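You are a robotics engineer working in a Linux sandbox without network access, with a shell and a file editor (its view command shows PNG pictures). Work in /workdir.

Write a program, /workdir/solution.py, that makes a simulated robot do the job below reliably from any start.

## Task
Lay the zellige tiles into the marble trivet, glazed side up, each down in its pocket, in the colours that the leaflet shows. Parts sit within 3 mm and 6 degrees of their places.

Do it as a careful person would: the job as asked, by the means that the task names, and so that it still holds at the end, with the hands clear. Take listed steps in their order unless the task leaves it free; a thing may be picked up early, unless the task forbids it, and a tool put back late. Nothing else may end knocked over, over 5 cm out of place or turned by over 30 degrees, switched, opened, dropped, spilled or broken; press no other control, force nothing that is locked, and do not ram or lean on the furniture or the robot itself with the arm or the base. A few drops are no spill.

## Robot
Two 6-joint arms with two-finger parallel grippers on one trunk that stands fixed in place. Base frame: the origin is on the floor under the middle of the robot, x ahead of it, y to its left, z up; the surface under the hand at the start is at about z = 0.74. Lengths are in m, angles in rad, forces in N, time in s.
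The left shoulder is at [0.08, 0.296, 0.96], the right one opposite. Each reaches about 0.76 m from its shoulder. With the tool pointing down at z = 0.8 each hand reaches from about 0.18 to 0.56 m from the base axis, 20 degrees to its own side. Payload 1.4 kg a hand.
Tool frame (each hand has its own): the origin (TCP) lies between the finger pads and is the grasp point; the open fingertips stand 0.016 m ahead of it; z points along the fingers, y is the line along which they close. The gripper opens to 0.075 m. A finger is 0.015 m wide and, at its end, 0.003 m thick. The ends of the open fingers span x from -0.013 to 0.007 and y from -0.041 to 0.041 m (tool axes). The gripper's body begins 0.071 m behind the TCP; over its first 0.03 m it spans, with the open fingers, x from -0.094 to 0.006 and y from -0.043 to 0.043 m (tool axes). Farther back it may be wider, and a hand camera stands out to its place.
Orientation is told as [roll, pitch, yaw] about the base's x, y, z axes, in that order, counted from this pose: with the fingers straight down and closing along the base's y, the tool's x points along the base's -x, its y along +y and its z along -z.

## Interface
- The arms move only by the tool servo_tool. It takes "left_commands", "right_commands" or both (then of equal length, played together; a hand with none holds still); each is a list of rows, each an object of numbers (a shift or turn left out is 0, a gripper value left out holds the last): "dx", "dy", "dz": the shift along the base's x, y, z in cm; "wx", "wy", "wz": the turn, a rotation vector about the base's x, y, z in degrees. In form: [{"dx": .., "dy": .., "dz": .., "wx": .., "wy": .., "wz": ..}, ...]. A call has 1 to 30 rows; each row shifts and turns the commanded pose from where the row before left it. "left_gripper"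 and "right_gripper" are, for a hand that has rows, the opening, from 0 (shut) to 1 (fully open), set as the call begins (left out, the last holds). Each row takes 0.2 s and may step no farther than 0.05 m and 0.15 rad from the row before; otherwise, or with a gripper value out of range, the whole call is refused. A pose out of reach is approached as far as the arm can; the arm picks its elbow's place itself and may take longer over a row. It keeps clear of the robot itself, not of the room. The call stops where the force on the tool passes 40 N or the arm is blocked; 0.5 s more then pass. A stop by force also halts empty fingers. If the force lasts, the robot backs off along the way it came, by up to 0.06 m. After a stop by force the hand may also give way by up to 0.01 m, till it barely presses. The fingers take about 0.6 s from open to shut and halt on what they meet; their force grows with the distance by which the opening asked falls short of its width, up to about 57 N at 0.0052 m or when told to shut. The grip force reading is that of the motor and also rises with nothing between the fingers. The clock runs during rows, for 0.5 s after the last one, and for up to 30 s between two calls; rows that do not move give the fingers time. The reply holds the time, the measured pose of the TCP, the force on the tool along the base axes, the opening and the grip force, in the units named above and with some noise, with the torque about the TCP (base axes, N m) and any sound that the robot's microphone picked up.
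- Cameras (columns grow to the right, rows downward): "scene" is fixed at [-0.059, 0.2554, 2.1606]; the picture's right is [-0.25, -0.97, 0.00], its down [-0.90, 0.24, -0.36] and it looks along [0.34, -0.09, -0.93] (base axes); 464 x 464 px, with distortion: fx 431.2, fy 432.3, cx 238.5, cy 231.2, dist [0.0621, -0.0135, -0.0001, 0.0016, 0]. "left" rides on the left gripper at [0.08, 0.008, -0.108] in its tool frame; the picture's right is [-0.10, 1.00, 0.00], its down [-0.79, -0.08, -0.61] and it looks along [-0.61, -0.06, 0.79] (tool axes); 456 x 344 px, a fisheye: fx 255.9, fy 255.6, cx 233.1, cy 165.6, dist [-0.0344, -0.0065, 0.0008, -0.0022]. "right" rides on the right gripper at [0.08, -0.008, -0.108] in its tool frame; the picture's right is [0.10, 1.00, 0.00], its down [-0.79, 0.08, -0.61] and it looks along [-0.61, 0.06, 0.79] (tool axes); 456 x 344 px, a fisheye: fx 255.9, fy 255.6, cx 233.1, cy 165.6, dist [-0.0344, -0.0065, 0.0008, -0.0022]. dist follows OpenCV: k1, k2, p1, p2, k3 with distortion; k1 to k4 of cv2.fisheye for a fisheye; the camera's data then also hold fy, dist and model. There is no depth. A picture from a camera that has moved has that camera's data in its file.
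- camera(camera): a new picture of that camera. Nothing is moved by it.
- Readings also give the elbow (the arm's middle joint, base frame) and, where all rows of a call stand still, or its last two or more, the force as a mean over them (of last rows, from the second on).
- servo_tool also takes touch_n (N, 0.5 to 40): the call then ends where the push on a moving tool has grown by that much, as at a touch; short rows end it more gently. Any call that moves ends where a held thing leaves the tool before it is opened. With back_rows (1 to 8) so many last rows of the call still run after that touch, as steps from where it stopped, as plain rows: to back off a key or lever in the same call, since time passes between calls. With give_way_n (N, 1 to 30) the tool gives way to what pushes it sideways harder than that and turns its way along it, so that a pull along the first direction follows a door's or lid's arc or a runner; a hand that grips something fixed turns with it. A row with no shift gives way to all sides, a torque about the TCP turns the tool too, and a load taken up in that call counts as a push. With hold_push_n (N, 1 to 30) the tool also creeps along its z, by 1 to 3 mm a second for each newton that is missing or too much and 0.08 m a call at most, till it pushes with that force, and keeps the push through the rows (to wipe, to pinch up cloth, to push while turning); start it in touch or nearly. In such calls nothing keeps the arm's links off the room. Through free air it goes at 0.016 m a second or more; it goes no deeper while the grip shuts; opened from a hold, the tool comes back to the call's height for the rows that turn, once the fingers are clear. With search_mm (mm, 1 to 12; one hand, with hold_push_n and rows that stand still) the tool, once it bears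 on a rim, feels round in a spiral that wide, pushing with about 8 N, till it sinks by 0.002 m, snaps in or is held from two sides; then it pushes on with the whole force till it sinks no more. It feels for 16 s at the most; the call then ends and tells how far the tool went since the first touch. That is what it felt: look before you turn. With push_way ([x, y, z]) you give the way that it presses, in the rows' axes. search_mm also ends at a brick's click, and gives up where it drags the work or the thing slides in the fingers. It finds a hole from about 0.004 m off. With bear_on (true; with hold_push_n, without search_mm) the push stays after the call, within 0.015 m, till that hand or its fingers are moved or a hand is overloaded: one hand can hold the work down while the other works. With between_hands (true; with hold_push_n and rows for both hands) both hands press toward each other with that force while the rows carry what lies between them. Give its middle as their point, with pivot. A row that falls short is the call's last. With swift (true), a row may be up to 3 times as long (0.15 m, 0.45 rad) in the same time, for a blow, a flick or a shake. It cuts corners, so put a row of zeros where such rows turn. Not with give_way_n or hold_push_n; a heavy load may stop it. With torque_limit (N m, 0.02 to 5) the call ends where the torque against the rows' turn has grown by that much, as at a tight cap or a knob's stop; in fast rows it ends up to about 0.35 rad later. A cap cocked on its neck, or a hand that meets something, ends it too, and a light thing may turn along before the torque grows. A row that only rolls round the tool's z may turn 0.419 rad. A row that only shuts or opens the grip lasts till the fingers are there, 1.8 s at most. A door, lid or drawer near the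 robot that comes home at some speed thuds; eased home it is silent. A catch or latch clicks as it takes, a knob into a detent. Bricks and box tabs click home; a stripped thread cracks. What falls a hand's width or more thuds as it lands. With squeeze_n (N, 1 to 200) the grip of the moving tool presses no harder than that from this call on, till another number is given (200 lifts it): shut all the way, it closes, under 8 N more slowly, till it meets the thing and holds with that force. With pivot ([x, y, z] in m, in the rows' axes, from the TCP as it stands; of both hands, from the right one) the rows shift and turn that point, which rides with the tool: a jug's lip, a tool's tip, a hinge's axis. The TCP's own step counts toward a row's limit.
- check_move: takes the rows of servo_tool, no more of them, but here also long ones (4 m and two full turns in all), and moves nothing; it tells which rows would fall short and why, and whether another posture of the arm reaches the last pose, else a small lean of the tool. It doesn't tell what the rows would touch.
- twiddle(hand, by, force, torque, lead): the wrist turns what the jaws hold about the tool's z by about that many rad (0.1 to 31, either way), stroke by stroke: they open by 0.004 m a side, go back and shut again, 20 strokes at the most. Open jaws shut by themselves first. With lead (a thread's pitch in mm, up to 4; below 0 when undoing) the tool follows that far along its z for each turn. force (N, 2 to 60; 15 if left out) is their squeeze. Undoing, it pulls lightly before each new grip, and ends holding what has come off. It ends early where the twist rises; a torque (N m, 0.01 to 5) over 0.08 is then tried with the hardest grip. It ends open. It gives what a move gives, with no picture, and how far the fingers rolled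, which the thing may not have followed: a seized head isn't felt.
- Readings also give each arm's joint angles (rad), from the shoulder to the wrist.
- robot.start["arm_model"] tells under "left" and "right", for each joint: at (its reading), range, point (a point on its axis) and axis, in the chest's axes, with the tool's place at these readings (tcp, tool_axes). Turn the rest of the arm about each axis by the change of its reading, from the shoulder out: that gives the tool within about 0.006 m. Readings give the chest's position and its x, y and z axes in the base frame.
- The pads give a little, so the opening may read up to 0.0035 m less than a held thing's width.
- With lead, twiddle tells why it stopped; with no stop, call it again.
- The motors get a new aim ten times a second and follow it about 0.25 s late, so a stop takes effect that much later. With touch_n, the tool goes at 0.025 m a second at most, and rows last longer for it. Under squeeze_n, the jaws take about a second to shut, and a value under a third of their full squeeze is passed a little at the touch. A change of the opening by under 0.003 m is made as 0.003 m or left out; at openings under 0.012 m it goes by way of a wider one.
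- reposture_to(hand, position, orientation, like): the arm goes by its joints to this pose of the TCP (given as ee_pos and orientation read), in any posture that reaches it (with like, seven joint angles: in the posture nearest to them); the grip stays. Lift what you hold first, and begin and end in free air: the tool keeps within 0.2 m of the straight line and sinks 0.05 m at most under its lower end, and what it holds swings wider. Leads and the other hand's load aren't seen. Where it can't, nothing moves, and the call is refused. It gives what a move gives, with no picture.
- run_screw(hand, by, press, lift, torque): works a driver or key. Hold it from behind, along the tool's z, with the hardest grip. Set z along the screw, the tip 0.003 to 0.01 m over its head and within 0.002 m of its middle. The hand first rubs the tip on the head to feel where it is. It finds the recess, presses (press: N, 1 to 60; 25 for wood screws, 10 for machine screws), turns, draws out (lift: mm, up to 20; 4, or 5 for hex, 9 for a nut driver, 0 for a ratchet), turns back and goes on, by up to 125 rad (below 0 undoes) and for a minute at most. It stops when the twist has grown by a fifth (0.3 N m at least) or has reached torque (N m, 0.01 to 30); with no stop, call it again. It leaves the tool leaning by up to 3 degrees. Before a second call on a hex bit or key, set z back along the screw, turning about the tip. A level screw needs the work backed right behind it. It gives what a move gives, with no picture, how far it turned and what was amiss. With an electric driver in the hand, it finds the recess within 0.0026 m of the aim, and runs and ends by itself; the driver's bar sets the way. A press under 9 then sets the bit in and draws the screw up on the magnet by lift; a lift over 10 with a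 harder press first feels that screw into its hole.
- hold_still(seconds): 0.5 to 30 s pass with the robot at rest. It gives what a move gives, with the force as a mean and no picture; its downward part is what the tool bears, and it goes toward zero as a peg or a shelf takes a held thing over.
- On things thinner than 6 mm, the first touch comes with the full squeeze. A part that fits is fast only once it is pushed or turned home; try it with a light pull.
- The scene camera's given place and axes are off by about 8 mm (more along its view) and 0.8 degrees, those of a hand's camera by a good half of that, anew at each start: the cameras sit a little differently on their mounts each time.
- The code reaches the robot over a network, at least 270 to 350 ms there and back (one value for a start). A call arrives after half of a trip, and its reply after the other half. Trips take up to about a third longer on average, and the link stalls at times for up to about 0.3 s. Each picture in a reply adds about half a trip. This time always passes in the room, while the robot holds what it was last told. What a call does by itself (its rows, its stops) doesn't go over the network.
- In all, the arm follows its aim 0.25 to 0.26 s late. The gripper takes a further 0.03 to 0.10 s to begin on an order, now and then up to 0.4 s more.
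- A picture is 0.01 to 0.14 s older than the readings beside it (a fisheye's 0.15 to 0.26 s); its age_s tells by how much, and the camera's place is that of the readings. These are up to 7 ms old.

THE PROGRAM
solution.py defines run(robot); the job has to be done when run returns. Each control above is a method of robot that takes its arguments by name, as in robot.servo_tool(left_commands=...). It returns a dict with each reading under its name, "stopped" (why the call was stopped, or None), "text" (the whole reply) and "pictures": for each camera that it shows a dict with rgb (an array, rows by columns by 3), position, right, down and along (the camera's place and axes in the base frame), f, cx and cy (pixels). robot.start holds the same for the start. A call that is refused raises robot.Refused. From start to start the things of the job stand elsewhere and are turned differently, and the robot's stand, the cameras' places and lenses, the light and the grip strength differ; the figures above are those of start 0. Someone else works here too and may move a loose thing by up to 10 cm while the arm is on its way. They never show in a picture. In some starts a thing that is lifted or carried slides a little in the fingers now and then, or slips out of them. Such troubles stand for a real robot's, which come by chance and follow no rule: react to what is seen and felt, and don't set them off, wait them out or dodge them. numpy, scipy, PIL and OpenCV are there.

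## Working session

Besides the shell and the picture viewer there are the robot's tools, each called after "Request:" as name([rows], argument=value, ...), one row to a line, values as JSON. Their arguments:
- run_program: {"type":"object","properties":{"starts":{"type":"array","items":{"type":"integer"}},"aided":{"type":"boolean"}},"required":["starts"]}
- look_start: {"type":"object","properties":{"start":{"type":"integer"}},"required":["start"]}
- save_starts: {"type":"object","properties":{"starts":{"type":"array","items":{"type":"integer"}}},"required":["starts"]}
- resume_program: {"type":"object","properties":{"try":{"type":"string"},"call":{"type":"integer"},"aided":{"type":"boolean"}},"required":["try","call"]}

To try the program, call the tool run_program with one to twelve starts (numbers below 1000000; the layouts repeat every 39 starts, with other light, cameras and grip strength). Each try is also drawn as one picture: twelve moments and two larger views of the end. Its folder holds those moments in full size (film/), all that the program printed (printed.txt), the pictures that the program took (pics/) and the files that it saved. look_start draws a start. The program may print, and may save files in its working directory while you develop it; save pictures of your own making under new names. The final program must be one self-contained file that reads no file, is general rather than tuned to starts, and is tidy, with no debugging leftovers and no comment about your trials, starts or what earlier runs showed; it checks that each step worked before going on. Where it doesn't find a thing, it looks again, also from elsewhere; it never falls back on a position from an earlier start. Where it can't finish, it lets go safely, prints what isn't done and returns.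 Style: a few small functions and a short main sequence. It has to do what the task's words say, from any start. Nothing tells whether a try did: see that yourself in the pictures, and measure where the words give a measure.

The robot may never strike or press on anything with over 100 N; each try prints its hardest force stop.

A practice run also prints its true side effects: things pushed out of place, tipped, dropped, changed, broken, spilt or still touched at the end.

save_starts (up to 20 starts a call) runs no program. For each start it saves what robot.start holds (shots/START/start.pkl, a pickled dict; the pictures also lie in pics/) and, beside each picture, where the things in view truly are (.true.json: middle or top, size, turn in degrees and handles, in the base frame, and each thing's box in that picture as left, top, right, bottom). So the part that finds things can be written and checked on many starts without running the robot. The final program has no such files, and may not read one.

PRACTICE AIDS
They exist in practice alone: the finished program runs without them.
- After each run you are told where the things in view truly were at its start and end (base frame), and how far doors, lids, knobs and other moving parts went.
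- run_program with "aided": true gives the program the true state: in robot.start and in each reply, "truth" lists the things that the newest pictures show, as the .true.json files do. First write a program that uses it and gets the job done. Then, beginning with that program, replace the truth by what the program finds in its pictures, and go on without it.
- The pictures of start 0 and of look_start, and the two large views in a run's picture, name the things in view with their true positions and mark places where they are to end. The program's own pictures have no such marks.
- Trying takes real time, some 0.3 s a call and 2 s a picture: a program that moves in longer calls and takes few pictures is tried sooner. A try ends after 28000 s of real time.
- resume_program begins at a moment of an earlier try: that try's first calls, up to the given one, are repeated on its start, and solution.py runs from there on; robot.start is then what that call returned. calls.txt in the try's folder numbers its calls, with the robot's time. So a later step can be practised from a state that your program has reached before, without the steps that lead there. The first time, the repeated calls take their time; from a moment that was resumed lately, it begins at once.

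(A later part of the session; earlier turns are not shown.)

```bash
cd /workdir && wc -l src/*.py dev.py && cat mk.sh && cat src/a_geometry.py src/b_vision.py
```

```text
  167 src/a_geometry.py
  174 src/b_vision.py
  213 src/c_find.py
  225 src/d_arm.py
   81 src/e_plan.py
  426 src/f_job.py
  100 dev.py
 1386 total
cd /workdir; cat src/*.py dev.py > solution.py; python3 -c "import ast;ast.parse(open('solution.py').read())"; python3 -m pyflakes solution.py 2>/dev/null; true
"""Lays the zellige tiles into the marble trivet, step by step as the leaflet shows."""
import itertools

import cv2
import numpy as np
from scipy.optimize import least_squares, linear_sum_assignment
from scipy.spatial.transform import Rotation

MM = 1e-3
DEG = np.pi / 180


# ---------------------------------------------------------------- poses (4 x 4 matrices)

def pose(position=(0, 0, 0), turn=(0, 0, 0)):
    """A pose from a position and a rotation vector or matrix."""
    T = np.eye(4)
    T[:3, :3] = turn if np.shape(turn) == (3, 3) else cv2.Rodrigues(np.array(turn, float))[0]
    T[:3, 3] = position
    return T


def level(position, yaw):
    return pose(position, (0, 0, yaw))


def inv(T):
    return pose(-T[:3, :3].T @ T[:3, 3], T[:3, :3].T)


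def apply(T, points):
    return np.asarray(points) @ T[:3, :3].T + T[:3, 3]


def shifted(T, x=0.0, y=0.0, z=0.0):
    return pose((x, y, z)) @ T


def stepped(T, step):
    """T shifted by step[:3] and turned about its origin by step[3:], both in the outer axes."""
    return pose(T[:3, 3] + step[:3], pose(turn=step[3:])[:3, :3] @ T[:3, :3])


def step_to(A, B):
    return np.r_[B[:3, 3] - A[:3, 3], Rotation.from_matrix(B[:3, :3] @ A[:3, :3].T).as_rotvec()]


def yaw_of(T):
    return np.arctan2(T[1, 0], T[0, 0])


def tilt_of(T):
    return np.arccos(np.clip(T[2, 2], -1, 1))


def apart(A, B):
    return np.hypot(*(A[:2, 3] - B[:2, 3]))


def wrap(angle, period=2 * np.pi):
    return (angle + period / 2) % period - period / 2


DOWN = pose(turn=np.diag([-1.0, 1.0, -1.0]))


def tool_pose(position, yaw=0.0, lean=0.0, side=0.0):
    """Fingers down; they lean forward about the closing line and sideways across it."""
    return level(position, yaw) @ pose(turn=(0, -lean, 0)) @ pose(turn=(side, 0, 0)) @ DOWN


# ---------------------------------------------------------------- the arm's links

UPPER_ARM, FOREARM, FOREARM_BEND = 0.264, np.hypot(0.245, 0.06), np.arctan2(0.06, 0.245)
WRIST, TCP_AHEAD, TCP_ASIDE = 0.074, 0.1663, 0.044


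def joints_for(side, T):
    """Joint angles (in one sense for both arms) for a tool pose, and the reach left over in m."""
    centre = T[:3, 3] - TCP_AHEAD * T[:3, 2] - TCP_ASIDE * T[:3, 0] - (0.06, 0.3 * side, 0.96)
    swing = np.arctan2(centre[1], centre[0])
    c, s = np.cos(swing), np.sin(swing)
    x, _, z = (np.array([[c, s, 0], [-s, c, 0], [0, 0, 1]]) @ T[:3, :3]).T
    pitch = np.arctan2(z[0], z[2]) % (2 * np.pi)
    out = np.hypot(centre[0], centre[1]) - 0.02 - WRIST * np.sin(pitch)
    up = centre[2] - WRIST * np.cos(pitch)
    span = np.hypot(out, up)
    elbow = np.arccos(np.clip((span**2 - UPPER_ARM**2 - FOREARM**2) / (2 * UPPER_ARM * FOREARM), -1, 1))
    shoulder = np.arctan2(out, up) - np.arctan2(FOREARM * np.sin(elbow), UPPER_ARM + FOREARM * np.cos(elbow))
    elbow += FOREARM_BEND
    c, s = np.cos(pitch), np.sin(pitch)
    roll = np.arctan2(x[1] * (s * z[0] + c * z[2]) - z[1] * (s * x[0] + c * x[2]), c * x[0] - s * x[2])
    angles = np.array([swing, shoulder, elbow, pitch - shoulder - elbow, np.arcsin(np.clip(z[1], -1, 1)), roll])
    return angles, UPPER_ARM + FOREARM - span


def tool_for(side, q):
    T = level((0.06, 0.3 * side, 0.96), q[0]) @ pose((0.02, 0, 0), (0, q[1], 0))
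    T = T @ pose((0, 0, UPPER_ARM), (0, q[2], 0)) @ pose((-0.06, 0, 0.245), (0, q[3], 0))
    return T @ pose((0, 0, WRIST), (-q[4], 0, 0)) @ pose(turn=(0, 0, q[5])) @ pose((TCP_ASIDE, 0, TCP_AHEAD))


# ---------------------------------------------------------------- the trivet and its tiles

TABLE_Z, TRIVET_Z = 0.74, 0.76
THICK, PROUD = 17 * MM, 9.5 * MM  # a tile's height, and how far it stands out when it is laid
# The lines round a tile, as inset and depth: its top, the end of the glaze, where the foot draws in, its bottom.
PROFILE = np.array([(0.45, 0), (0, 9.4), (0, 12.5), (3.1, 17)]) * MM


def star(tip):
    angles = np.arange(16) * np.pi / 8
    return np.c_[np.cos(angles), np.sin(angles)] * np.tile([tip, 0.7654 * tip], 8)[:, None]


def grown(polygon, by):
    """An anticlockwise polygon with each side moved outward."""
    along = np.roll(polygon, -1, 0) - polygon
    out = along[:, ::-1] * (1, -1) / np.linalg.norm(along, axis=1)[:, None]
    before = np.roll(out, 1, 0)
    return polygon + by * (out + before) / (1 + (out * before).sum(1))[:, None]


def lifted(polygon, z=0.0):
    return np.c_[polygon, np.full(len(polygon), z)]


OUTLINE = {"large star": star(27 * MM), "small star": star(20 * MM),
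           "petal": np.array([(34, 0), (16, 15), (-16, 15), (-34, 0), (-16, -15), (16, -15)]) * MM,
           "diamond": np.array([(27, 0), (0, 17), (-27, 0), (0, -17)]) * MM}
SYMMETRY = {"large star": np.pi / 4, "small star": np.pi / 4, "petal": np.pi, "diamond": np.pi}
RIM = np.array([(185, 50), (97, 138), (-97, 138), (-185, 50), (-185, -50), (-97, -138), (97, -138), (185, -50)]) * MM

# The leaflet's steps: shape, colour, and the pockets' distance from the middle and angles from the long axis.
LEAFLET = [("large star", "red", 0.0, [0]),
           ("petal", "blue", 64 * MM, [22.5, 112.5, 202.5, 292.5]),
           ("petal", "green", 64 * MM, [67.5, 157.5, 247.5, 337.5]),
           ("diamond", "yellow", 99 * MM, [0, 90, 180, 270]),
           ("diamond", "black", 99 * MM, [45, 135, 225, 315]),
           ("small star", "red", 154 * MM, [0, 180])]


class Tile:
    """Its pose is that of the middle of its glazed face, with x along its length."""

    def __init__(self, shape, colour, T):
        self.shape, self.colour, self.pose = shape, colour, T
        self.kind, self.name, self.studied = (shape, colour), f"{colour} {shape}", False


class Pocket:
    """Its seat is the pose of its tile in the frame of the trivet's top."""

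    def __init__(self, shape, colour, radius, angle):
        self.shape, self.colour, self.kind, self.filled = shape, colour, (shape, colour), False
        self.name = f"{colour} {shape} at {angle} degrees"
        self.seat = level((0, 0, PROUD), angle * DEG) @ pose((radius, 0, 0))
        self.outline = apply(self.seat, lifted(grown(OUTLINE[shape], 0.42 * MM), -PROUD))


def alike(shape, T):
    """All poses in which a tile looks as it does at T."""
    return [T @ level((0, 0, 0), yaw) for yaw in np.arange(0, 6.2, SYMMETRY[shape])]


def all_pockets():
    return [Pocket(shape, colour, radius, a) for shape, colour, radius, angles in LEAFLET for a in angles]


# ---------------------------------------------------------------- pictures and edge fitting

class View:
    """One picture, with the pose of its camera."""

    def __init__(self, picture, white=(255, 255, 255)):
        self.lens = picture
        rgb = cv2.GaussianBlur(np.asarray(picture["rgb"], np.float32), (0, 0), 0.6)
        self.rgb, self.grey = rgb / np.float32(white), rgb.mean(2)
        u, _, v = np.linalg.svd(np.array([picture["right"], picture["down"], picture["along"]], float).T)
        self.camera = pose(picture["position"], u @ v)
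        self.free = np.zeros(self.grey.shape, np.uint8)
        self.free[2:-2, 2:-2] = 1
        slopes = cv2.Scharr(logs_of(self.rgb), -1, 1, 0) / 32 + 1j * cv2.Scharr(logs_of(self.rgb), -1, 0, 1) / 32
        grain = -(slopes**2).sum(2) / ((abs(slopes) ** 2).sum(2) + 0.035**2)
        self.grain = np.float32(np.dstack([grain.real, grain.imag]))  # edges as doubled angles; strong ones of length 1

    def pixels(self, points):
        x, y, z = np.moveaxis((points - self.camera[:3, 3]) @ self.camera[:3, :3], -1, 0)
        k, r = self.lens["dist"], np.hypot(x, y) + 1e-12
        a = np.minimum(np.arctan2(r, z), 1.3)
        scale = a * (1 + a**2 * (k[0] + a**2 * (k[1] + a**2 * (k[2] + a**2 * k[3])))) / r
        return np.stack([self.lens["f"] * x * scale + self.lens["cx"], self.lens["fy"] * y * scale + self.lens["cy"]], -1)

    def shows(self, uv):
        return sample(self.free, uv, cv2.INTER_NEAREST) > 0

    def hide(self, corners):
        """Marks the pixels that a convex body covers."""
        cv2.fillConvexPoly(self.free, cv2.convexHull(np.round(16 * self.pixels(corners)).astype(np.int32)), 0, shift=4)

    def from_above(self, image, points):
        """The image laid out on a grid of points, and which of them it shows."""
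        uv = self.pixels(points)
        return sample(image, uv), self.shows(uv)


def sample(image, uv, how=cv2.INTER_LINEAR):
    values = cv2.remap(image, np.float32(uv).reshape(-1, uv.shape[-2], 2), None, how)
    return values.reshape(uv.shape[:-1] + image.shape[2:])


def logs_of(rgb):
    return np.log(rgb + 0.07)


def edge_points(start, end, outward, spacing):
    """Rows of point, direction and outward direction along a straight edge."""
    start, end = np.asarray(start, float), np.asarray(end, float)
    length = np.linalg.norm(end - start)
    return [(p, (end - start) / length, outward) for p in np.linspace(start, end, max(3, int(length / spacing) + 2))[1:-1]]


def polygon_edges(polygon, spacing):
    return np.array([row for a, b in zip(polygon, np.roll(polygon, -1, 0))
                     for row in edge_points(a, b, np.cross(b - a, (0, 0, 1)) / np.linalg.norm(b - a), spacing)])


def edges_in_picture(view, edges, T):
    """Pixels and outward normals of the edges of a thing at pose T."""
    uv, ahead, outside = (view.pixels(apply(T, edges[:, 0] + 1e-4 * d)) for d in (0, edges[:, 1], edges[:, 2]))
    normal = (ahead - uv)[:, ::-1] * (1, -1)
    normal *= (np.sign((normal * (outside - uv)).sum(1)) / np.linalg.norm(normal, axis=1))[:, None]
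    return uv, normal


def across(uv, normal, reach):
    """Pixels in half steps along each normal, a little beyond reach to either side."""
    return uv[..., None, :] + normal[:, None] * np.arange(-reach - 1, reach + 1.01, 0.5)[:, None]


def peak(rise, reach):
    """Where each row of rises, taken across an edge, has its peak; and how high that is."""
    best = rise[:, 1:-1].argmax(1) + 1
    a, b, c = (rise[np.arange(len(rise)), best + k] for k in (-1, 0, 1))
    offset = (best - 1) / 2 - reach + 0.25 * (a - c) / np.minimum(a - 2 * b + c, -1e-6)
    return offset.clip(-reach - 1, reach + 1), np.where((b >= a) & (b >= c), b, 0)


def match_edges(view, edges, T, reach):
    """Points at which the picture brightens outward within reach, with pixels and normals; and how many are in view."""
    uv, normal = edges_in_picture(view, edges, T)
    visible = view.shows(uv + 2 * normal) & view.shows(uv - 2 * normal)
    grey = sample(view.grey, across(uv, normal, reach))
    offset, rise = peak(grey[:, 2:] - grey[:, :-2], reach)
    found = visible & (rise > 3)
    return view, edges[found, 0], (uv + normal * offset[:, None])[found], normal[found], visible.sum()


def fit_edges(match, T, reaches, prior=lambda T: []):
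    """Refines a pose on the edges that match(T, reach) finds; prior(T) gives further residuals.

    Returns the pose and the share of the edges in view that fit."""
    for reach in reaches:
        matches = match(T, reach)
        count = sum(len(points) for _, points, *_ in matches)
        if count < 10:
            return T, 0.0

        def misses(T):
            return np.concatenate([((view.pixels(apply(T, points)) - goal) * normal).sum(1)
                                   for view, points, goal, normal, _ in matches] + [prior(T)])

        miss = misses(T)
        slopes = np.array([misses(stepped(T, d)) - miss for d in 1e-5 * np.eye(6)]).T / 1e-5
        step = np.zeros(6)
        for _ in range(4):
            weight = 1 / (1 + ((miss + slopes @ step) / (0.25 * reach)) ** 2)
            weight[count:] = 1
            step = -np.linalg.solve(slopes.T * weight @ slopes + np.eye(6), slopes.T * weight @ miss)
        T = stepped(T, step)
    return T, np.sum(1 / (1 + (misses(T)[:count] / (0.55 * reach)) ** 4)) / sum(shown for *_, shown in matches)


def near_to(T, shift, turn):
    """A prior that keeps a pose near T: so much shift or turn (base axes) counts as one pixel."""
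    scale = np.r_[np.broadcast_to(shift, 3), np.broadcast_to(turn, 3)]
    return lambda P: step_to(T, P) / scale


def upright(T, height):
    """A prior that keeps the tilt of T, and its height more or less."""
    return near_to(T, (5 * MM, 5 * MM, height), (0.05 * DEG, 0.05 * DEG, 10 * DEG))


# ---------------------------------------------------------------- the hand in its own camera

def nominal_mount(side):
    along = np.array([-0.6096, -0.0592 * side, 0.7905])
    right = np.cross(along, (0, 0, 1))
    right /= np.linalg.norm(right)
    return pose((0.08, 0.008 * side, -0.108), np.array([right, np.cross(along, right), along]).T)


FINGER_BACK = np.array([(7.35, 2.6, 11.7), (8.2, 6.55, -14.2), (8.7, 18.5, -44.3)]) * MM
FINGER_PAD = np.array([(-21.2, 0.26, -4.3), (-52.0, 2.2, -39.3)]) * MM
FINGER_END = np.array([(6.7, 0.2, 14.7), (6.7, 2.2, 14.7)]) * MM


def finger_edges(opening):
    rows = (edge_points(*FINGER_BACK[:2], (0, 1, 0), 3 * MM) + edge_points(*FINGER_BACK[1:], (0, 1, 0), 2 * MM)
            + edge_points(*FINGER_PAD, (0, -1, 0), 2.5 * MM) + edge_points(*FINGER_END, (0, 0, 1), 0.5 * MM))
    edges = np.array(rows)
    edges[:, 0, 1] += opening / 2
    return np.r_[edges, edges * (1, -1, 1)]


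def find_mount(view, side, opening):
    """The camera's true pose on the hand, from the outline of the fingers; and how well that fits."""
    edges, tool = finger_edges(opening), view.camera @ inv(nominal_mount(side))
    _, normal = edges_in_picture(view, edges, tool)
    steps = np.arange(-14, 14.1) * MM
    shifts = np.array(list(itertools.product(steps[2:-2], steps[2:-2], steps[::2]))) @ view.camera[:3, :3].T
    uv = view.pixels(apply(tool, edges[:, 0]) + shifts[:, None])
    contrast = np.log((sample(view.grey, uv + 2 * normal) + 10) / (sample(view.grey, uv - 2 * normal) + 10))
    guess = shifted(tool, *shifts[contrast.clip(-0.5, 0.7).mean(1).argmax()])
    tool, share = fit_edges(lambda T, reach: [match_edges(view, edges, T, reach)], guess, (3, 2, 1.5, 1.5),
                            near_to(tool, 1, DEG))
    return inv(tool) @ view.camera, share


def hide_hand(view, tool, opening):
    finger = np.array([(8, -0.7, 16), (8, 3.4, 16), (-7, -0.7, 16), (-7, 3.4, 16), (8.5, 7.3, -14), (-30, 0, -14)]) * MM
    root = np.array([(8.5, 7.3, -14), (-30, 0, -14), (8.5, 0, -14), (9, 22, -44), (-58, 1.5, -44), (9, 1, -44)]) * MM
    base = np.array([(9, 22, -44), (-58, 1.5, -44), (9, 1, -44), (9, 30, -62), (9, 0, -62), (-80, 2, -62)]) * MM
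    parts = [(part + (0, opening / 2, 0)) * (1, s, 1) for part in (finger, root, base) for s in (1, -1)]
    parts.append(np.array([(x, y, z) for x in (9, -90) for y in np.linspace(-48, 48, 7) for z in (-62, -90)]) * MM)
    parts.append(np.array([(x, y, z) for x in (9, -5) for y in np.linspace(-55, 55, 7) for z in (-55, -62)]) * MM)
    for part in parts:
        view.hide(apply(tool, part))
    rows, columns = np.indices(view.free.shape)
    view.free[(np.hypot(columns - view.lens["cx"], rows - view.lens["cy"]) > 0.97 * view.lens["f"]) | (rows > 290)] = 0
```

```bash
cd /workdir && cat src/c_find.py
```

```text
# ---------------------------------------------------------------- finding tiles

WORKTOP = (0.16, 0.78, -0.74, 0.76)
# For each glaze, the mix of log red, green and blue that is lower on it than around it.
CONTRAST = {"red": (-1, 1, 0), "blue": (1, 0, -1), "green": (1, -1, 0), "yellow": (0, -1, 1), "black": (1, 0, 0)}
TILE_LINES = {shape: [polygon_edges(lifted(grown(outline, -inset), -depth), 3 * MM) for inset, depth in PROFILE]
              for shape, outline in OUTLINE.items()}
TILTS = [tilt * DEG * np.array([0, 0, 0, np.cos(way), np.sin(way), 0]) for tilt, count in ((11, 6), (22, 12), (33, 16))
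         for way in np.arange(count) * 2 * np.pi / count]


def lines_in_sight(view, shape, T, foot=True):
    """Those of a tile's edges that the camera sees."""
    top, glaze, waist, bottom = TILE_LINES[shape]

    def facing(edges, slope=0.0):
        rays = apply(inv(T), view.camera[:3, 3]) - edges[:, 0]
        share = (rays * (edges[:, 2] - (0, 0, slope))).sum(1) / np.linalg.norm(rays, axis=1)
        if "star" not in shape:
            return share
        x, y, _ = (edges[:, 0] - 0.6 * rays * edges[:, 0, 2:] / rays[:, 2:]).T
        behind = np.hypot(x, y) * np.cos(abs(wrap(np.arctan2(y, x), np.pi / 4)) - np.pi / 4) < 0.73 * OUTLINE[shape][0, 0]
        return np.where(behind, 0, share)

    return np.concatenate([top, glaze[facing(glaze) > 0.12], waist[foot & (facing(waist) > 0.4) & (facing(waist, 0.7) < 0)],
                           bottom[foot & (facing(bottom, 0.7) > 0)]])


def line_match(view, shape, T, foot=True, grain=None, shifts=np.zeros((1, 2))):
    """The length of a tile's edges in the picture, and how much of it the picture bears out at each of some shifts."""
    edges = lines_in_sight(view, shape, T, foot)
    uv, ahead = view.pixels(apply(T, np.array([edges[:, 0], edges[:, 0] + 3 * MM * edges[:, 1]])))
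    way = (ahead - uv) @ (1, 1j) * view.shows(uv) + 1e-9
    seen, wanted = sample(view.grain if grain is None else grain, uv + shifts[:, None]), way**2 / abs(way)
    return abs(way).sum(), seen[..., 0] @ wanted.real + seen[..., 1] @ wanted.imag


def match_tile(view, shape, T, reach, foot=True):
    """As match_edges, for changes of colour of any kind."""
    edges = lines_in_sight(view, shape, T, foot)
    uv, normal = edges_in_picture(view, edges, T)
    along = 1.5 * normal[:, None, ::-1] * (1, -1)
    logs = logs_of(sum(sample(view.rgb, across(uv, normal, reach) + k * along) for k in (-1, 0, 1)) / 3)
    offset, change = peak(np.linalg.norm(logs[:, 2:] - logs[:, :-2], axis=2), reach)
    visible = view.shows(uv + 2 * normal) & view.shows(uv - 2 * normal)
    found = visible & (change > 0.03)
    return view, edges[found, 0], (uv + normal * offset[:, None])[found], normal[found], visible.sum()


def search_tile(view, shape, guesses, reach, prior, foot=True, tries=3):
    """Shifts each guess by up to reach pixels to where it fits best, and refines the best ones, held by prior(guess).

    Returns the best pose, how much speaks for it, and how clearly its edges show (0 to 1)."""
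    shifts, grain = np.mgrid[-reach:reach + 1:2, -reach:reach + 1:2].reshape(2, -1).T, cv2.GaussianBlur(view.grain, (0, 0), 1.2)
    starts, fits = [], []
    for T in guesses:
        length, shown = line_match(view, shape, T, foot, grain, shifts)
        uv = view.pixels(T[:3, 3] + [(0, 0, 0), (MM, 0, 0), (0, MM, 0)])
        starts.append((shown.max() - 0.3 * length, shifted(T, *MM * np.linalg.solve((uv[1:] - uv[0]).T, shifts[shown.argmax()]))))
    for _, T in sorted(starts, key=first, reverse=True)[:tries]:
        T, _ = fit_edges(lambda T, reach: [match_tile(view, shape, T, reach, foot)], T, (4, 3, 2, 1.5), prior(T))
        length, (shown,) = line_match(view, shape, T, foot)
        fits.append((T, shown - 0.3 * length, shown / length))
    return best_fit(fits)


def best_fit(fits):
    return max(fits, key=lambda fit: fit[1])


def first(row):
    return row[0]


def tilted_fit(view, tile):
    """The pose of a tile, which may lean on something, from one slanting view; and how clearly it shows."""
    guesses = [level(tile.pose[:3, 3], yaw_of(tile.pose) + turn * DEG) for turn in (-10, 0, 10)]
    flat = search_tile(view, tile.shape, guesses, 26, lambda T: upright(T, 4 * MM))
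    ray = (view.camera - tile.pose)[:3, 3]
    guesses = [stepped(T, tilt) for T in guesses for tilt in TILTS]
    tilted = search_tile(view, tile.shape, [T for T in guesses if T[:3, 2] @ ray > 0.25 * np.linalg.norm(ray)], 26,
                         lambda T: near_to(T, 4 * MM, 10 * DEG), tries=5)
    return (tilted if tilted[1] > 1.04 * flat[1] and 6.5 * DEG < tilt_of(tilted[0]) < 45 * DEG else flat)[::2]


def quality(view, points):
    """How much a view tells about level things at these points: most when they are near and right below."""
    rays = view.camera[:3, 3] - points
    length = np.linalg.norm(rays, axis=-1)
    return np.maximum(rays[..., 2] / length - 0.5, 0) / length**2


def best_views(views, point, count=3):
    ring = point + lifted(OUTLINE["large star"])
    worth = [quality(view, point) * view.shows(view.pixels(ring)).mean() ** 3 for view in views]
    return [views[k] for k in np.argsort(worth)[::-1][:count] if worth[k] >= 0.1 * max(worth)]


def worktop_grid(cell):
    x, y = np.meshgrid(np.arange(*WORKTOP[:2], cell), np.arange(*WORKTOP[2:], cell), indexing="ij")
    return np.stack([x, y, np.full_like(x, TRIVET_Z)], -1)


def glaze_spots(views, cell=2 * MM):
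    """For each colour, the places that look like that glaze, the likeliest first."""
    grid, total, maps = worktop_grid(cell), 1e-3, dict.fromkeys(CONTRAST, 0)
    for view in views:
        logs, shown = view.from_above(logs_of(view.rgb), grid)
        r, g, b = np.moveaxis(logs, -1, 0)
        around = cv2.morphologyEx(np.where(shown, r, -3), cv2.MORPH_CLOSE, np.ones((25, 25)))
        margins = {"red": np.minimum(r - g - 0.5, b - g + 0.45), "blue": np.minimum(b - r - 0.25, b - g),
                   "green": np.minimum(g - r - 0.22, g - b), "yellow": np.minimum(g - b - 0.55, g - r + 0.5),
                   "black": np.minimum(around - r - 0.55, 0.3 - np.ptp(logs, axis=2))}
        weight = shown * quality(view, grid)
        total = total + weight
        for colour, margin in margins.items():
            maps[colour] = maps[colour] + weight * np.clip(0.5 + margin / 0.2, 0, 1)
    spots = {}
    for colour, summed in maps.items():
        seen = cv2.GaussianBlur(summed / total, (0, 0), 8 * MM / cell)
        peaks = (seen > 0.2) & (seen == cv2.dilate(seen, np.ones((17, 17))))
        spots[colour] = grid[peaks][np.argsort(-seen[peaks])]
    return spots


def stands_out(view, tile):
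    """How much more the tile's place looks like its glaze than a ring around it does."""
    points, _, outward = np.moveaxis(TILE_LINES[tile.shape][0], 1, 0)
    inside, ring = (view.pixels(apply(tile.pose, p)) for p in (np.r_[0.8 * points, 0.45 * points], points + 10 * MM * outward))
    if view.shows(inside).mean() < 0.7 or view.shows(ring).mean() < 0.5:
        return 0
    inside, ring = (logs_of(sample(view.rgb, uv))[view.shows(uv)] @ CONTRAST[tile.colour] for uv in (inside, ring))
    return np.median(ring) - np.percentile(inside, 75)


def identify(views, colour, spot):
    """The tile of that colour that fits best at a spot if it lies level, and how sure that is."""
    finds = [(None, 0)]
    for view in views:
        fits = [(shape, *search_tile(view, shape, [level(spot, yaw) for yaw in np.arange(0, SYMMETRY[shape], 15 * DEG)], 10,
                                     lambda T: upright(T, MM), tries=2)) for shape, glaze, _, _ in LEAFLET if glaze == colour]
        shape, T, _, clear = max(fits, key=lambda fit: fit[2])
        tile = Tile(shape, colour, T)
        finds.append((tile, max(clear, 0) * stands_out(view, tile)))
    return best_fit(finds)


# ---------------------------------------------------------------- finding the trivet

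POCKET_EDGES = [polygon_edges(pocket.outline, 4 * MM) for pocket in all_pockets()]
RIM_EDGES = polygon_edges(lifted(RIM), 8 * MM) * np.array([1, 1, -1])[:, None]


def fit_trivet(views, T, pockets, reaches, prior=lambda T: []):
    """The trivet's pose from its rim, its empty pockets and the tiles that lie in it."""
    rims = np.concatenate([RIM_EDGES] + [edges for edges, pocket in zip(POCKET_EDGES, pockets) if not pocket.filled])

    def laid(view, pocket, T, reach):
        _, points, goal, normal, shown = match_tile(view, pocket.shape, T @ pocket.seat, reach, foot=False)
        return view, apply(pocket.seat, points[::2]), goal[::2], normal[::2], shown / 2

    def match(T, reach):
        return [match_edges(view, rims, T, reach) for view in views] + [
            laid(view, pocket, T, reach) for view in views for pocket in pockets if pocket.filled]

    return fit_edges(match, T, reaches, prior)


def search_trivet(view, T, pockets):
    """The trivet's pose in one view, within some millimetres of T; and how well it fits."""
    lines = [RIM_EDGES]
    for edges, pocket in zip(POCKET_EDGES, pockets):
        top = TILE_LINES[pocket.shape][0] @ pocket.seat[:3, :3].T + [pocket.seat[:3, 3], (0, 0, 0), (0, 0, 0)]
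        lines.append(top if pocket.filled else edges)
    points, along, _ = np.moveaxis(np.concatenate(lines), 1, 0)
    uv, ahead = view.pixels(apply(T, np.array([points, points + MM * along])))
    way = ((ahead - uv) @ (1, 1j))[view.shows(uv)]
    shifts = np.mgrid[-7:7.1, -7:7.1, -4.5:4.6:1.5].reshape(3, -1).T * MM
    grain = cv2.GaussianBlur(view.grain, (0, 0), 1.5) * view.free[..., None]
    seen = sample(grain, view.pixels(apply(T, points[view.shows(uv)]) + shifts[:, None])) @ (1, 1j)
    guess = shifted(T, *shifts[(seen @ (abs(way) / way) ** 2).real.argmax()])
    return fit_trivet([view], guess, pockets, (5, 3.5, 2.5, 2), near_to(guess, 0.5 * MM, 0.05 * DEG))


def trivet_guesses(view, cell=2.5 * MM):
    """Poses at which the pattern of pockets, darker than the marble, matches the picture best."""
    grid = worktop_grid(cell)
    grey, shown = view.from_above(np.log(view.grey + 10), grid)
    shown = shown.astype(np.float32)
    mean = cv2.GaussianBlur(grey * shown, (0, 0), 6) / (cv2.GaussianBlur(shown, (0, 0), 6) + 1e-6)
    dark, half, found = np.clip(mean - grey, -0.2, 0.2) * shown, 72, []
    for yaw in np.arange(0, 45, 3) * DEG:
        pattern = np.zeros((2 * half + 1, 2 * half + 1), np.float32)
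        for pocket in all_pockets()[:17]:
            corners = apply(level((0, 0, 0), yaw), pocket.outline)[:, 1::-1] / cell + half
            cv2.fillPoly(pattern, [np.round(16 * corners).astype(np.int32)], 1, shift=4)
        score = cv2.filter2D(dark, -1, pattern - cv2.GaussianBlur(pattern, (0, 0), 6), borderType=cv2.BORDER_CONSTANT)
        found.append((level(grid.reshape(-1, 3)[score.argmax()], yaw), score.max()))
    return [best_fit(found)[0] @ level((0, 0, 0), k * np.pi / 4) for k in range(4)]


def find_trivet(view, pockets):
    """The trivet's pose and how well it fits, with no guess given."""
    return best_fit(fit_trivet([view], guess, pockets, (7, 5, 4, 3, 2, 1.5)) for guess in trivet_guesses(view))


def offset_in(view, pocket, trivet):
    """How far from its seat a pocket's tile shows in a view (of no matter how far away); infinite if it does not."""
    seat = trivet @ pocket.seat
    T, _, clear = search_tile(view, pocket.shape, [seat], 8, lambda T: upright(T, 0.05 * MM), foot=False)
    return apart(T, seat) + 0.02 * abs(wrap(yaw_of(T) - yaw_of(seat))) if clear > 0.35 else np.inf
```

```bash
cd /workdir && cat src/d_arm.py src/e_plan.py
```

```text
# ---------------------------------------------------------------- moving the arms

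FULL_OPENING = 75 * MM
LOWEST = np.array([-2.0, -1.5, 0.55, -1.47, -1.47, -1.98])
HIGHEST = np.array([2.0, 2.0, 2.95, 1.47, 1.47, 1.98])
TIP = np.array([0, 0, 16 * MM])
TRAVEL_Z = 0.805  # of the fingertips
CAMERA_BOX = np.array(list(itertools.product((0.06, 0.1), (-0.03, 0.03), (-0.125, -0.1))))
BODY_BOX = np.array(list(itertools.product((-0.094, 0.006), (-0.055, 0.055), (-0.15, -0.071))))


class Trouble(Exception):
    """A step did not go as it should."""


def as_row(step):
    return dict(zip(("dx", "dy", "dz", "wx", "wy", "wz"), np.r_[step[:3] * 100, step[3:] / DEG].tolist()))


def lowest(tool):
    """The height of the lowest point of the hand, or of a tile in it."""
    return apply(tool, np.r_[CAMERA_BOX, TIP + lifted(OUTLINE["petal"], 8 * MM)])[:, 2].min()


def footing(side, errors):
    """The shift and tilt of an arm's foot."""
    foot = np.array([0.06, 0.3 * side, 0.96])
    return pose(foot + errors[6:9], (*errors[9:11], 0)) @ pose(-foot)


def true_tool(side, reading, errors):
    """The tool's true pose, given the offsets of the six joints and of the arm's foot."""
    return footing(side, errors) @ tool_for(side, joints_for(side, reading)[0] + errors[:6])


class Arm:
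    """One arm. Its poses are true ones; only what is read from and told to the robot is in the motors' terms."""

    def __init__(self, robot, name):
        self.robot, self.name, self.side = robot, name, 1 if name == "left" else -1
        self.errors = np.r_[np.zeros(9), 0.2 * DEG * self.side, -0.85 * DEG]
        self.mount, self.white = nominal_mount(self.side), np.full(3, 255.0)
        self.parked = tool_pose((0.28, 0.38 * self.side, 0.94))
        self.read(robot.start)
        self.told = self.reading.copy()

    def call(self, control, **arguments):
        try:
            return getattr(self.robot, control)(**arguments)
        except self.robot.Refused as refusal:
            raise Trouble(f"{control} was refused: {refusal}") from refusal

    def read(self, reply):
        turn = Rotation.from_euler("xyz", reply[self.name + "_orientation"]).as_matrix()
        self.reading = pose(reply[self.name + "_ee_pos"], turn) @ DOWN
        self.opening = reply[self.name + "_width"]
        self.reply = reply

    @property
    def tool(self):
        return true_tool(self.side, self.reading, self.errors)

    @property
    def aim(self):
        return true_tool(self.side, self.told, self.errors)

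    def joints(self, T):
        angles, spare = joints_for(self.side, inv(footing(self.side, self.errors)) @ T)
        return angles - self.errors[:6], spare

    def reaches(self, T):
        angles, spare = self.joints(T)
        return spare > 0 and (angles > LOWEST).all() and (angles < HIGHEST).all()

    def in_motor_terms(self, T):
        return tool_for(self.side, np.clip(self.joints(T)[0], LOWEST - (0, 0, 0.15, 0.04, 0.04, 0.05), HIGHEST + 0.04))

    def reset(self, T):
        """Goes to a pose whatever the arm was told before."""
        self.told = self.in_motor_terms(T)
        angles = Rotation.from_matrix((self.told @ DOWN)[:3, :3]).as_euler("xyz")
        self.read(self.call("reposture_to", hand=self.name, position=self.told[:3, 3].tolist(), orientation=angles.tolist()))

    def line(self, T, pace=30 * MM):
        aim = self.aim
        step = step_to(aim, T)
        count = int(max(np.linalg.norm(step[:3]) / pace, np.linalg.norm(step[3:]) / 0.12)) + 1
        return [stepped(aim, step * (k + 1) / count) for k in range(count)]

    def arc(self, T):
        """A way on which the joints turn evenly, but which neither sags nor swings out to the back."""
        aim = self.aim
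        start, end = joints_for(self.side, aim)[0], joints_for(self.side, T)[0]
        count = int(max(abs(end - start).sum() / 0.13, 1.3 * len(self.line(T))))
        path = []
        for s in np.arange(1, count + 1) / count:
            P = tool_for(self.side, (1 - s) * start + s * end)
            back = (1 - s) * aim[0, 3] + s * T[0, 3] - min(0.05, apart(aim, T) / 4) * np.sin(np.pi * s)
            low = (1 - s) * lowest(aim) + s * lowest(T)
            path.append(shifted(P, x=min(0, max(back, 0.42) - P[0, 3]), z=max(0, low - lowest(P))))
        return path

    def follow(self, path, rest=0, **options):
        for k in range(0, max(len(path), 1), 24):
            play({self: path[k:k + 24]}, rest * (k + 24 >= len(path)), **options)

    def aim_for(self, T):
        """The aim that makes up for how far the tool stands off its present one."""
        return stepped(self.aim, step_to(self.tool, T))

    def steer(self, T, rest=1, **options):
        self.follow(self.line(self.aim_for(T), 6 * MM), rest, **options)

    def approach(self, T):
        """Bobs up and comes down to a pose: on a like way the joints' friction acts alike."""
        aim = self.aim_for(T)
        self.follow([shifted(aim, z=height * MM) for height in (10, 16, 16, 12, 8, 4, 0)], rest=1)

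    def push_down(self, force=6):
        """Sinks till the tool bears on something."""
        self.follow([], rest=10, hold_push_n=force, push_way=[0, 0, -1])
        self.told[2, 3] = self.reading[2, 3] - force * 0.6 * MM

    def rise(self, height=TRAVEL_Z, **options):
        """Goes straight up till the fingertips are at that height."""
        aim = self.aim
        self.follow(self.line(shifted(aim, z=max(0, height - apply(aim, TIP)[2])), 15 * MM), **options)

    def travel(self, T, rest=4, **options):
        """Goes to a pose over the top of whatever lies on the table."""
        if apply(self.tool, TIP)[2] < TRAVEL_Z - 8 * MM:
            self.rise()
        above = shifted(T, z=max(0, TRAVEL_Z - apply(T, TIP)[2]))
        self.follow(self.arc(above) + [shifted(T, z=(above - T)[2, 3] * s) for s in (0.5, 0)], rest, **options)
        if np.linalg.norm(step_to(self.tool, T)[:3]) > 20 * MM:
            raise Trouble(f"the {self.name} hand did not get where it was sent")

    def park(self):
        if apart(self.aim, self.parked) > 0.02:
            self.travel(self.parked, rest=0)

    def look(self):
        view = View(self.call("camera", camera=self.name)["pictures"][self.name], self.white)
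        view.camera, view.reading, view.opening = self.tool @ self.mount, self.reading, self.opening
        hide_hand(view, self.tool, self.opening)
        return view


def play(paths, rest=0, opening=None, **options):
    """Runs paths of equal length, one for each arm, and lets the arms settle for some rows."""
    ways = {arm: [arm.told] + [arm.in_motor_terms(T) for T in path] for arm, path in paths.items()}
    for arm, way in ways.items():
        options[arm.name + "_commands"] = [as_row(step_to(a, b)) for a, b in zip(way, way[1:])] + [{"dx": 0.0}] * rest
        if opening is not None:
            options[arm.name + "_gripper"] = float(np.clip(opening / FULL_OPENING, 0, 1))
    reply = arm.call("servo_tool", **options)
    for arm, way in ways.items():
        arm.read(reply)
        arm.told = arm.reading.copy() if reply["stopped"] else way[-1]
    if reply["stopped"]:
        raise Trouble(reply["stopped"])


# ---------------------------------------------------------------- calibrating on the trivet

def viewpoints(arm, spot, count):
    """Reachable poses, as unlike each other as can be, from which the camera sees a spot."""
    ahead = np.arctan2(spot[1] - 0.3 * arm.side, spot[0] - 0.06)
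    poses = [level((*spot[:2], z), ahead + turn * DEG) @ pose((-back, 0, 0)) @ tool_pose((0, 0, 0), aside * DEG, lean * DEG)
             for z in (0.85, 0.9) for back in (0.03, 0.08, 0.14, 0.2) for turn in (0, -35, 35, -70, 70)
             for aside in (0, -25, 25) for lean in (0, 15, 30)]
    seen = [apply(inv(T @ arm.mount), spot) for T in poses]
    poses = [T for T, (x, y, z) in zip(poses, seen) if -0.5 < y / z < 0 and abs(x / z) < 0.45 and arm.reaches(T)]
    angles = np.array([arm.joints(T)[0] for T in poses])
    chosen = [0] * bool(poses)
    while 0 < len(chosen) < min(count, len(poses)):
        chosen.append(np.linalg.norm(angles[:, None] - angles[chosen], axis=2).min(1).argmax())
    return [poses[k] for k in sorted(chosen, key=lambda k: angles[k, 5])]


def calibrate(sightings, trivet):
    """Sets the arms' errors so that all sightings (reading, trivet's pose from the tool) agree; returns its pose."""
    usual = np.array([np.r_[arm.errors, 0, 0] for arm in sightings])
    spread = np.array([2 * DEG] * 6 + [6 * MM, 6 * MM, 3 * MM] + [0.3 * DEG] * 2 + [0.4 * DEG] * 2)

    def unpack(p):
        return level((*p[:2], TRIVET_Z), p[2]), zip(sightings, usual + p[3:].reshape(usual.shape) * spread)

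    def misses(p):
        T, arms = unpack(p)
        found = [step_to(T, true_tool(arm.side, reading, e) @ pose(turn=(*e[11:], 0)) @ seen)
                 for arm, e in arms for reading, seen in sightings[arm]]
        return np.r_[np.ravel(np.divide(found, [MM] * 3 + [0.15 * DEG] * 3)), p[3:]]

    fit = least_squares(misses, np.r_[trivet[:2, 3], yaw_of(trivet), np.zeros(usual.size)], loss="soft_l1", f_scale=2)
    if np.percentile(abs(fit.fun), 95) > 4:
        raise Trouble("the views of the trivet do not agree")
    trivet, arms = unpack(fit.x)
    for arm, e in arms:
        arm.errors, arm.mount = e[:11], pose(turn=(*e[11:], 0)) @ arm.mount
    return trivet


def study_trivet(arm, trivet):
    """Looks at the trivet from several sides: finds the camera's mount and white, and returns the sightings."""
    views = []
    for T in viewpoints(arm, trivet[:3, 3], 6):
        arm.travel(T, rest=5, opening=45 * MM)
        views.append(arm.look())
    mounts = sorted((find_mount(view, arm.side, view.opening) for view in views), key=lambda fit: -fit[1])[:3]
    arm.mount = stepped(arm.mount, np.median([step_to(arm.mount, mount) for mount, _ in mounts], 0))
    sightings, whites = [], []
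    for view in views:
        T, share = find_trivet(view, all_pockets())
        T = T @ level((0, 0, 0), np.pi * round((yaw_of(trivet) - yaw_of(T)) / np.pi))
        if share > 0.65 and abs(wrap(yaw_of(trivet) - yaw_of(T))) < 15 * DEG:
            sightings.append((view.reading, arm.mount @ inv(view.camera) @ T))
            uv = view.pixels(apply(T, RIM_EDGES[:, 0] * 0.93))
            whites += list(sample(view.rgb, uv)[view.shows(uv)])
    if len(sightings) < 3:
        raise Trouble(f"the {arm.name} hand does not see the trivet well")
    arm.white = arm.white * np.median(whites, 0)
    return sightings


# ---------------------------------------------------------------- choosing grips

# The ways to hold each shape: the hand's heading on the tile, the width between the fingers, and whether that is firm.
HOLDS = {"petal": [(0, 30 * MM, True), (50.2 * DEG, 43.5 * MM, False), (-50.2 * DEG, 43.5 * MM, False)],
         "diamond": [(32.2 * DEG, 28.8 * MM, True), (-32.2 * DEG, 28.8 * MM, True)],
         "large star": [(22.5 * DEG, 49.5 * MM, True)], "small star": [(22.5 * DEG, 37 * MM, True)]}
LEANS = np.array([0, 10, 20, 27, 34, 40, 45]) * DEG
BITE = 8 * MM  # how far the fingers reach down a tile's sides


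def tips_at(position, yaw, lean):
    """The tool pose that brings the lowest corners of the fingers down to a point."""
    return level(position, yaw) @ tool_pose(np.array([7, 0, 7]) * MM * np.sin(lean), 0, lean) @ pose(-TIP)


def can_work(arm, tool):
    """Whether the arm reaches a pose and the space above it, with its hand clear of the table and the robot."""
    hand = apply(tool, np.r_[CAMERA_BOX, BODY_BOX])
    return (tool[1, 3] * arm.side > -0.16 and hand[:, 0].min() > 0.14 and hand[:, 2].min() > 0.774
            and arm.reaches(tool) and arm.reaches(shifted(tool, z=0.05)))


def clears_leaflet(tool):
    """The leaflet stands right behind the rearmost tiles and leans back."""
    x, _, z = apply(tool, BODY_BOX).T
    return tool[0, 3] < 0.46 or (x - tool[0, 3] < 0.75 * (z - TABLE_Z) + 10 * MM).all()


def top_points(shape, T):
    rim = TILE_LINES[shape][0][:, 0]
    return apply(T, np.r_[rim, 0.6 * rim[::2]])


class Grip:
    """One way for one arm to hold a tile."""

    def __init__(self, arm, heading, width, firm, lean):
        self.arm, self.width, self.firm, self.lean = arm, width, firm, lean
        self.hold = tips_at((0, 0, -BITE), heading, lean)  # the tool in the tile's frame
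        self.cost = 8 * (not firm) + (abs(lean - 8 * DEG) / (20 * DEG)) ** 3

    def room(self, T, obstacles):
        """The least gap between any of these points and the backs of the fingers, shut on a tile at T."""
        x, y, z = apply(inv(T @ self.hold), obstacles).T
        up = TIP[2] - z
        beside = (up > -2 * MM) & (x < 10 * MM) & (x > -9 * MM - 0.8 * up)
        return np.min(abs(y[beside]) - self.width / 2 - 2.6 * MM - 0.14 * up[beside], initial=1)

    def works(self, T, obstacles):
        return can_work(self.arm, T @ self.hold) and clears_leaflet(T @ self.hold) and self.room(T, obstacles) > 3 * MM

    def strain(self, T):
        """How near the arm comes to the ends of its reach and of its wrist's turns."""
        angles = self.arm.joints(T @ self.hold)[0]
        return 4 * max(0, 0.9 - angles[2]) + 0.1 * angles[5] ** 2 + 0.3 * angles[4] ** 2


def options(grips, shape, T, obstacles):
    """For each grip that works on a tile at T: its strain there, and the tile's pose that goes with it."""
    found = {grip: [(grip.strain(P), P) for P in alike(shape, T) if grip.works(P, obstacles)] for grip in grips}
    return {grip: min(rows, key=first) for grip, rows in found.items() if rows}


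def cheapest(takes, puts):
    """Of the grips that work at both ends of a move, the best: cost, grip, and the tile's poses before and after."""
    moves = [(grip.cost + takes[grip][0] + puts[grip][0], grip, takes[grip][1], puts[grip][1]) for grip in takes if grip in puts]
    return min(moves, key=first, default=(99, None, None, None))


def slanting_view(arms, point):
    """An arm, and a pose from which its camera sees a point from close by at a slant."""
    for turn, lean, arm in itertools.product((0, 30, -30, 60, -60, 90, -90), (38, 25), sorted(arms, key=lambda a: -a.side * point[1])):
        tool = tips_at((0, 0, TRAVEL_Z), 0, lean * DEG)
        x, _, z = (tool @ arm.mount)[:3, 3]
        heading = np.arctan2(point[1] - 0.3 * arm.side, point[0] - 0.06) + turn * DEG
        tool = level((*point[:2], 0), heading) @ shifted(tool, x=-x - (z - point[2]) * np.tan(55 * DEG))
        if can_work(arm, tool):
            return arm, tool
    raise Trouble("a tile lies out of reach")
```

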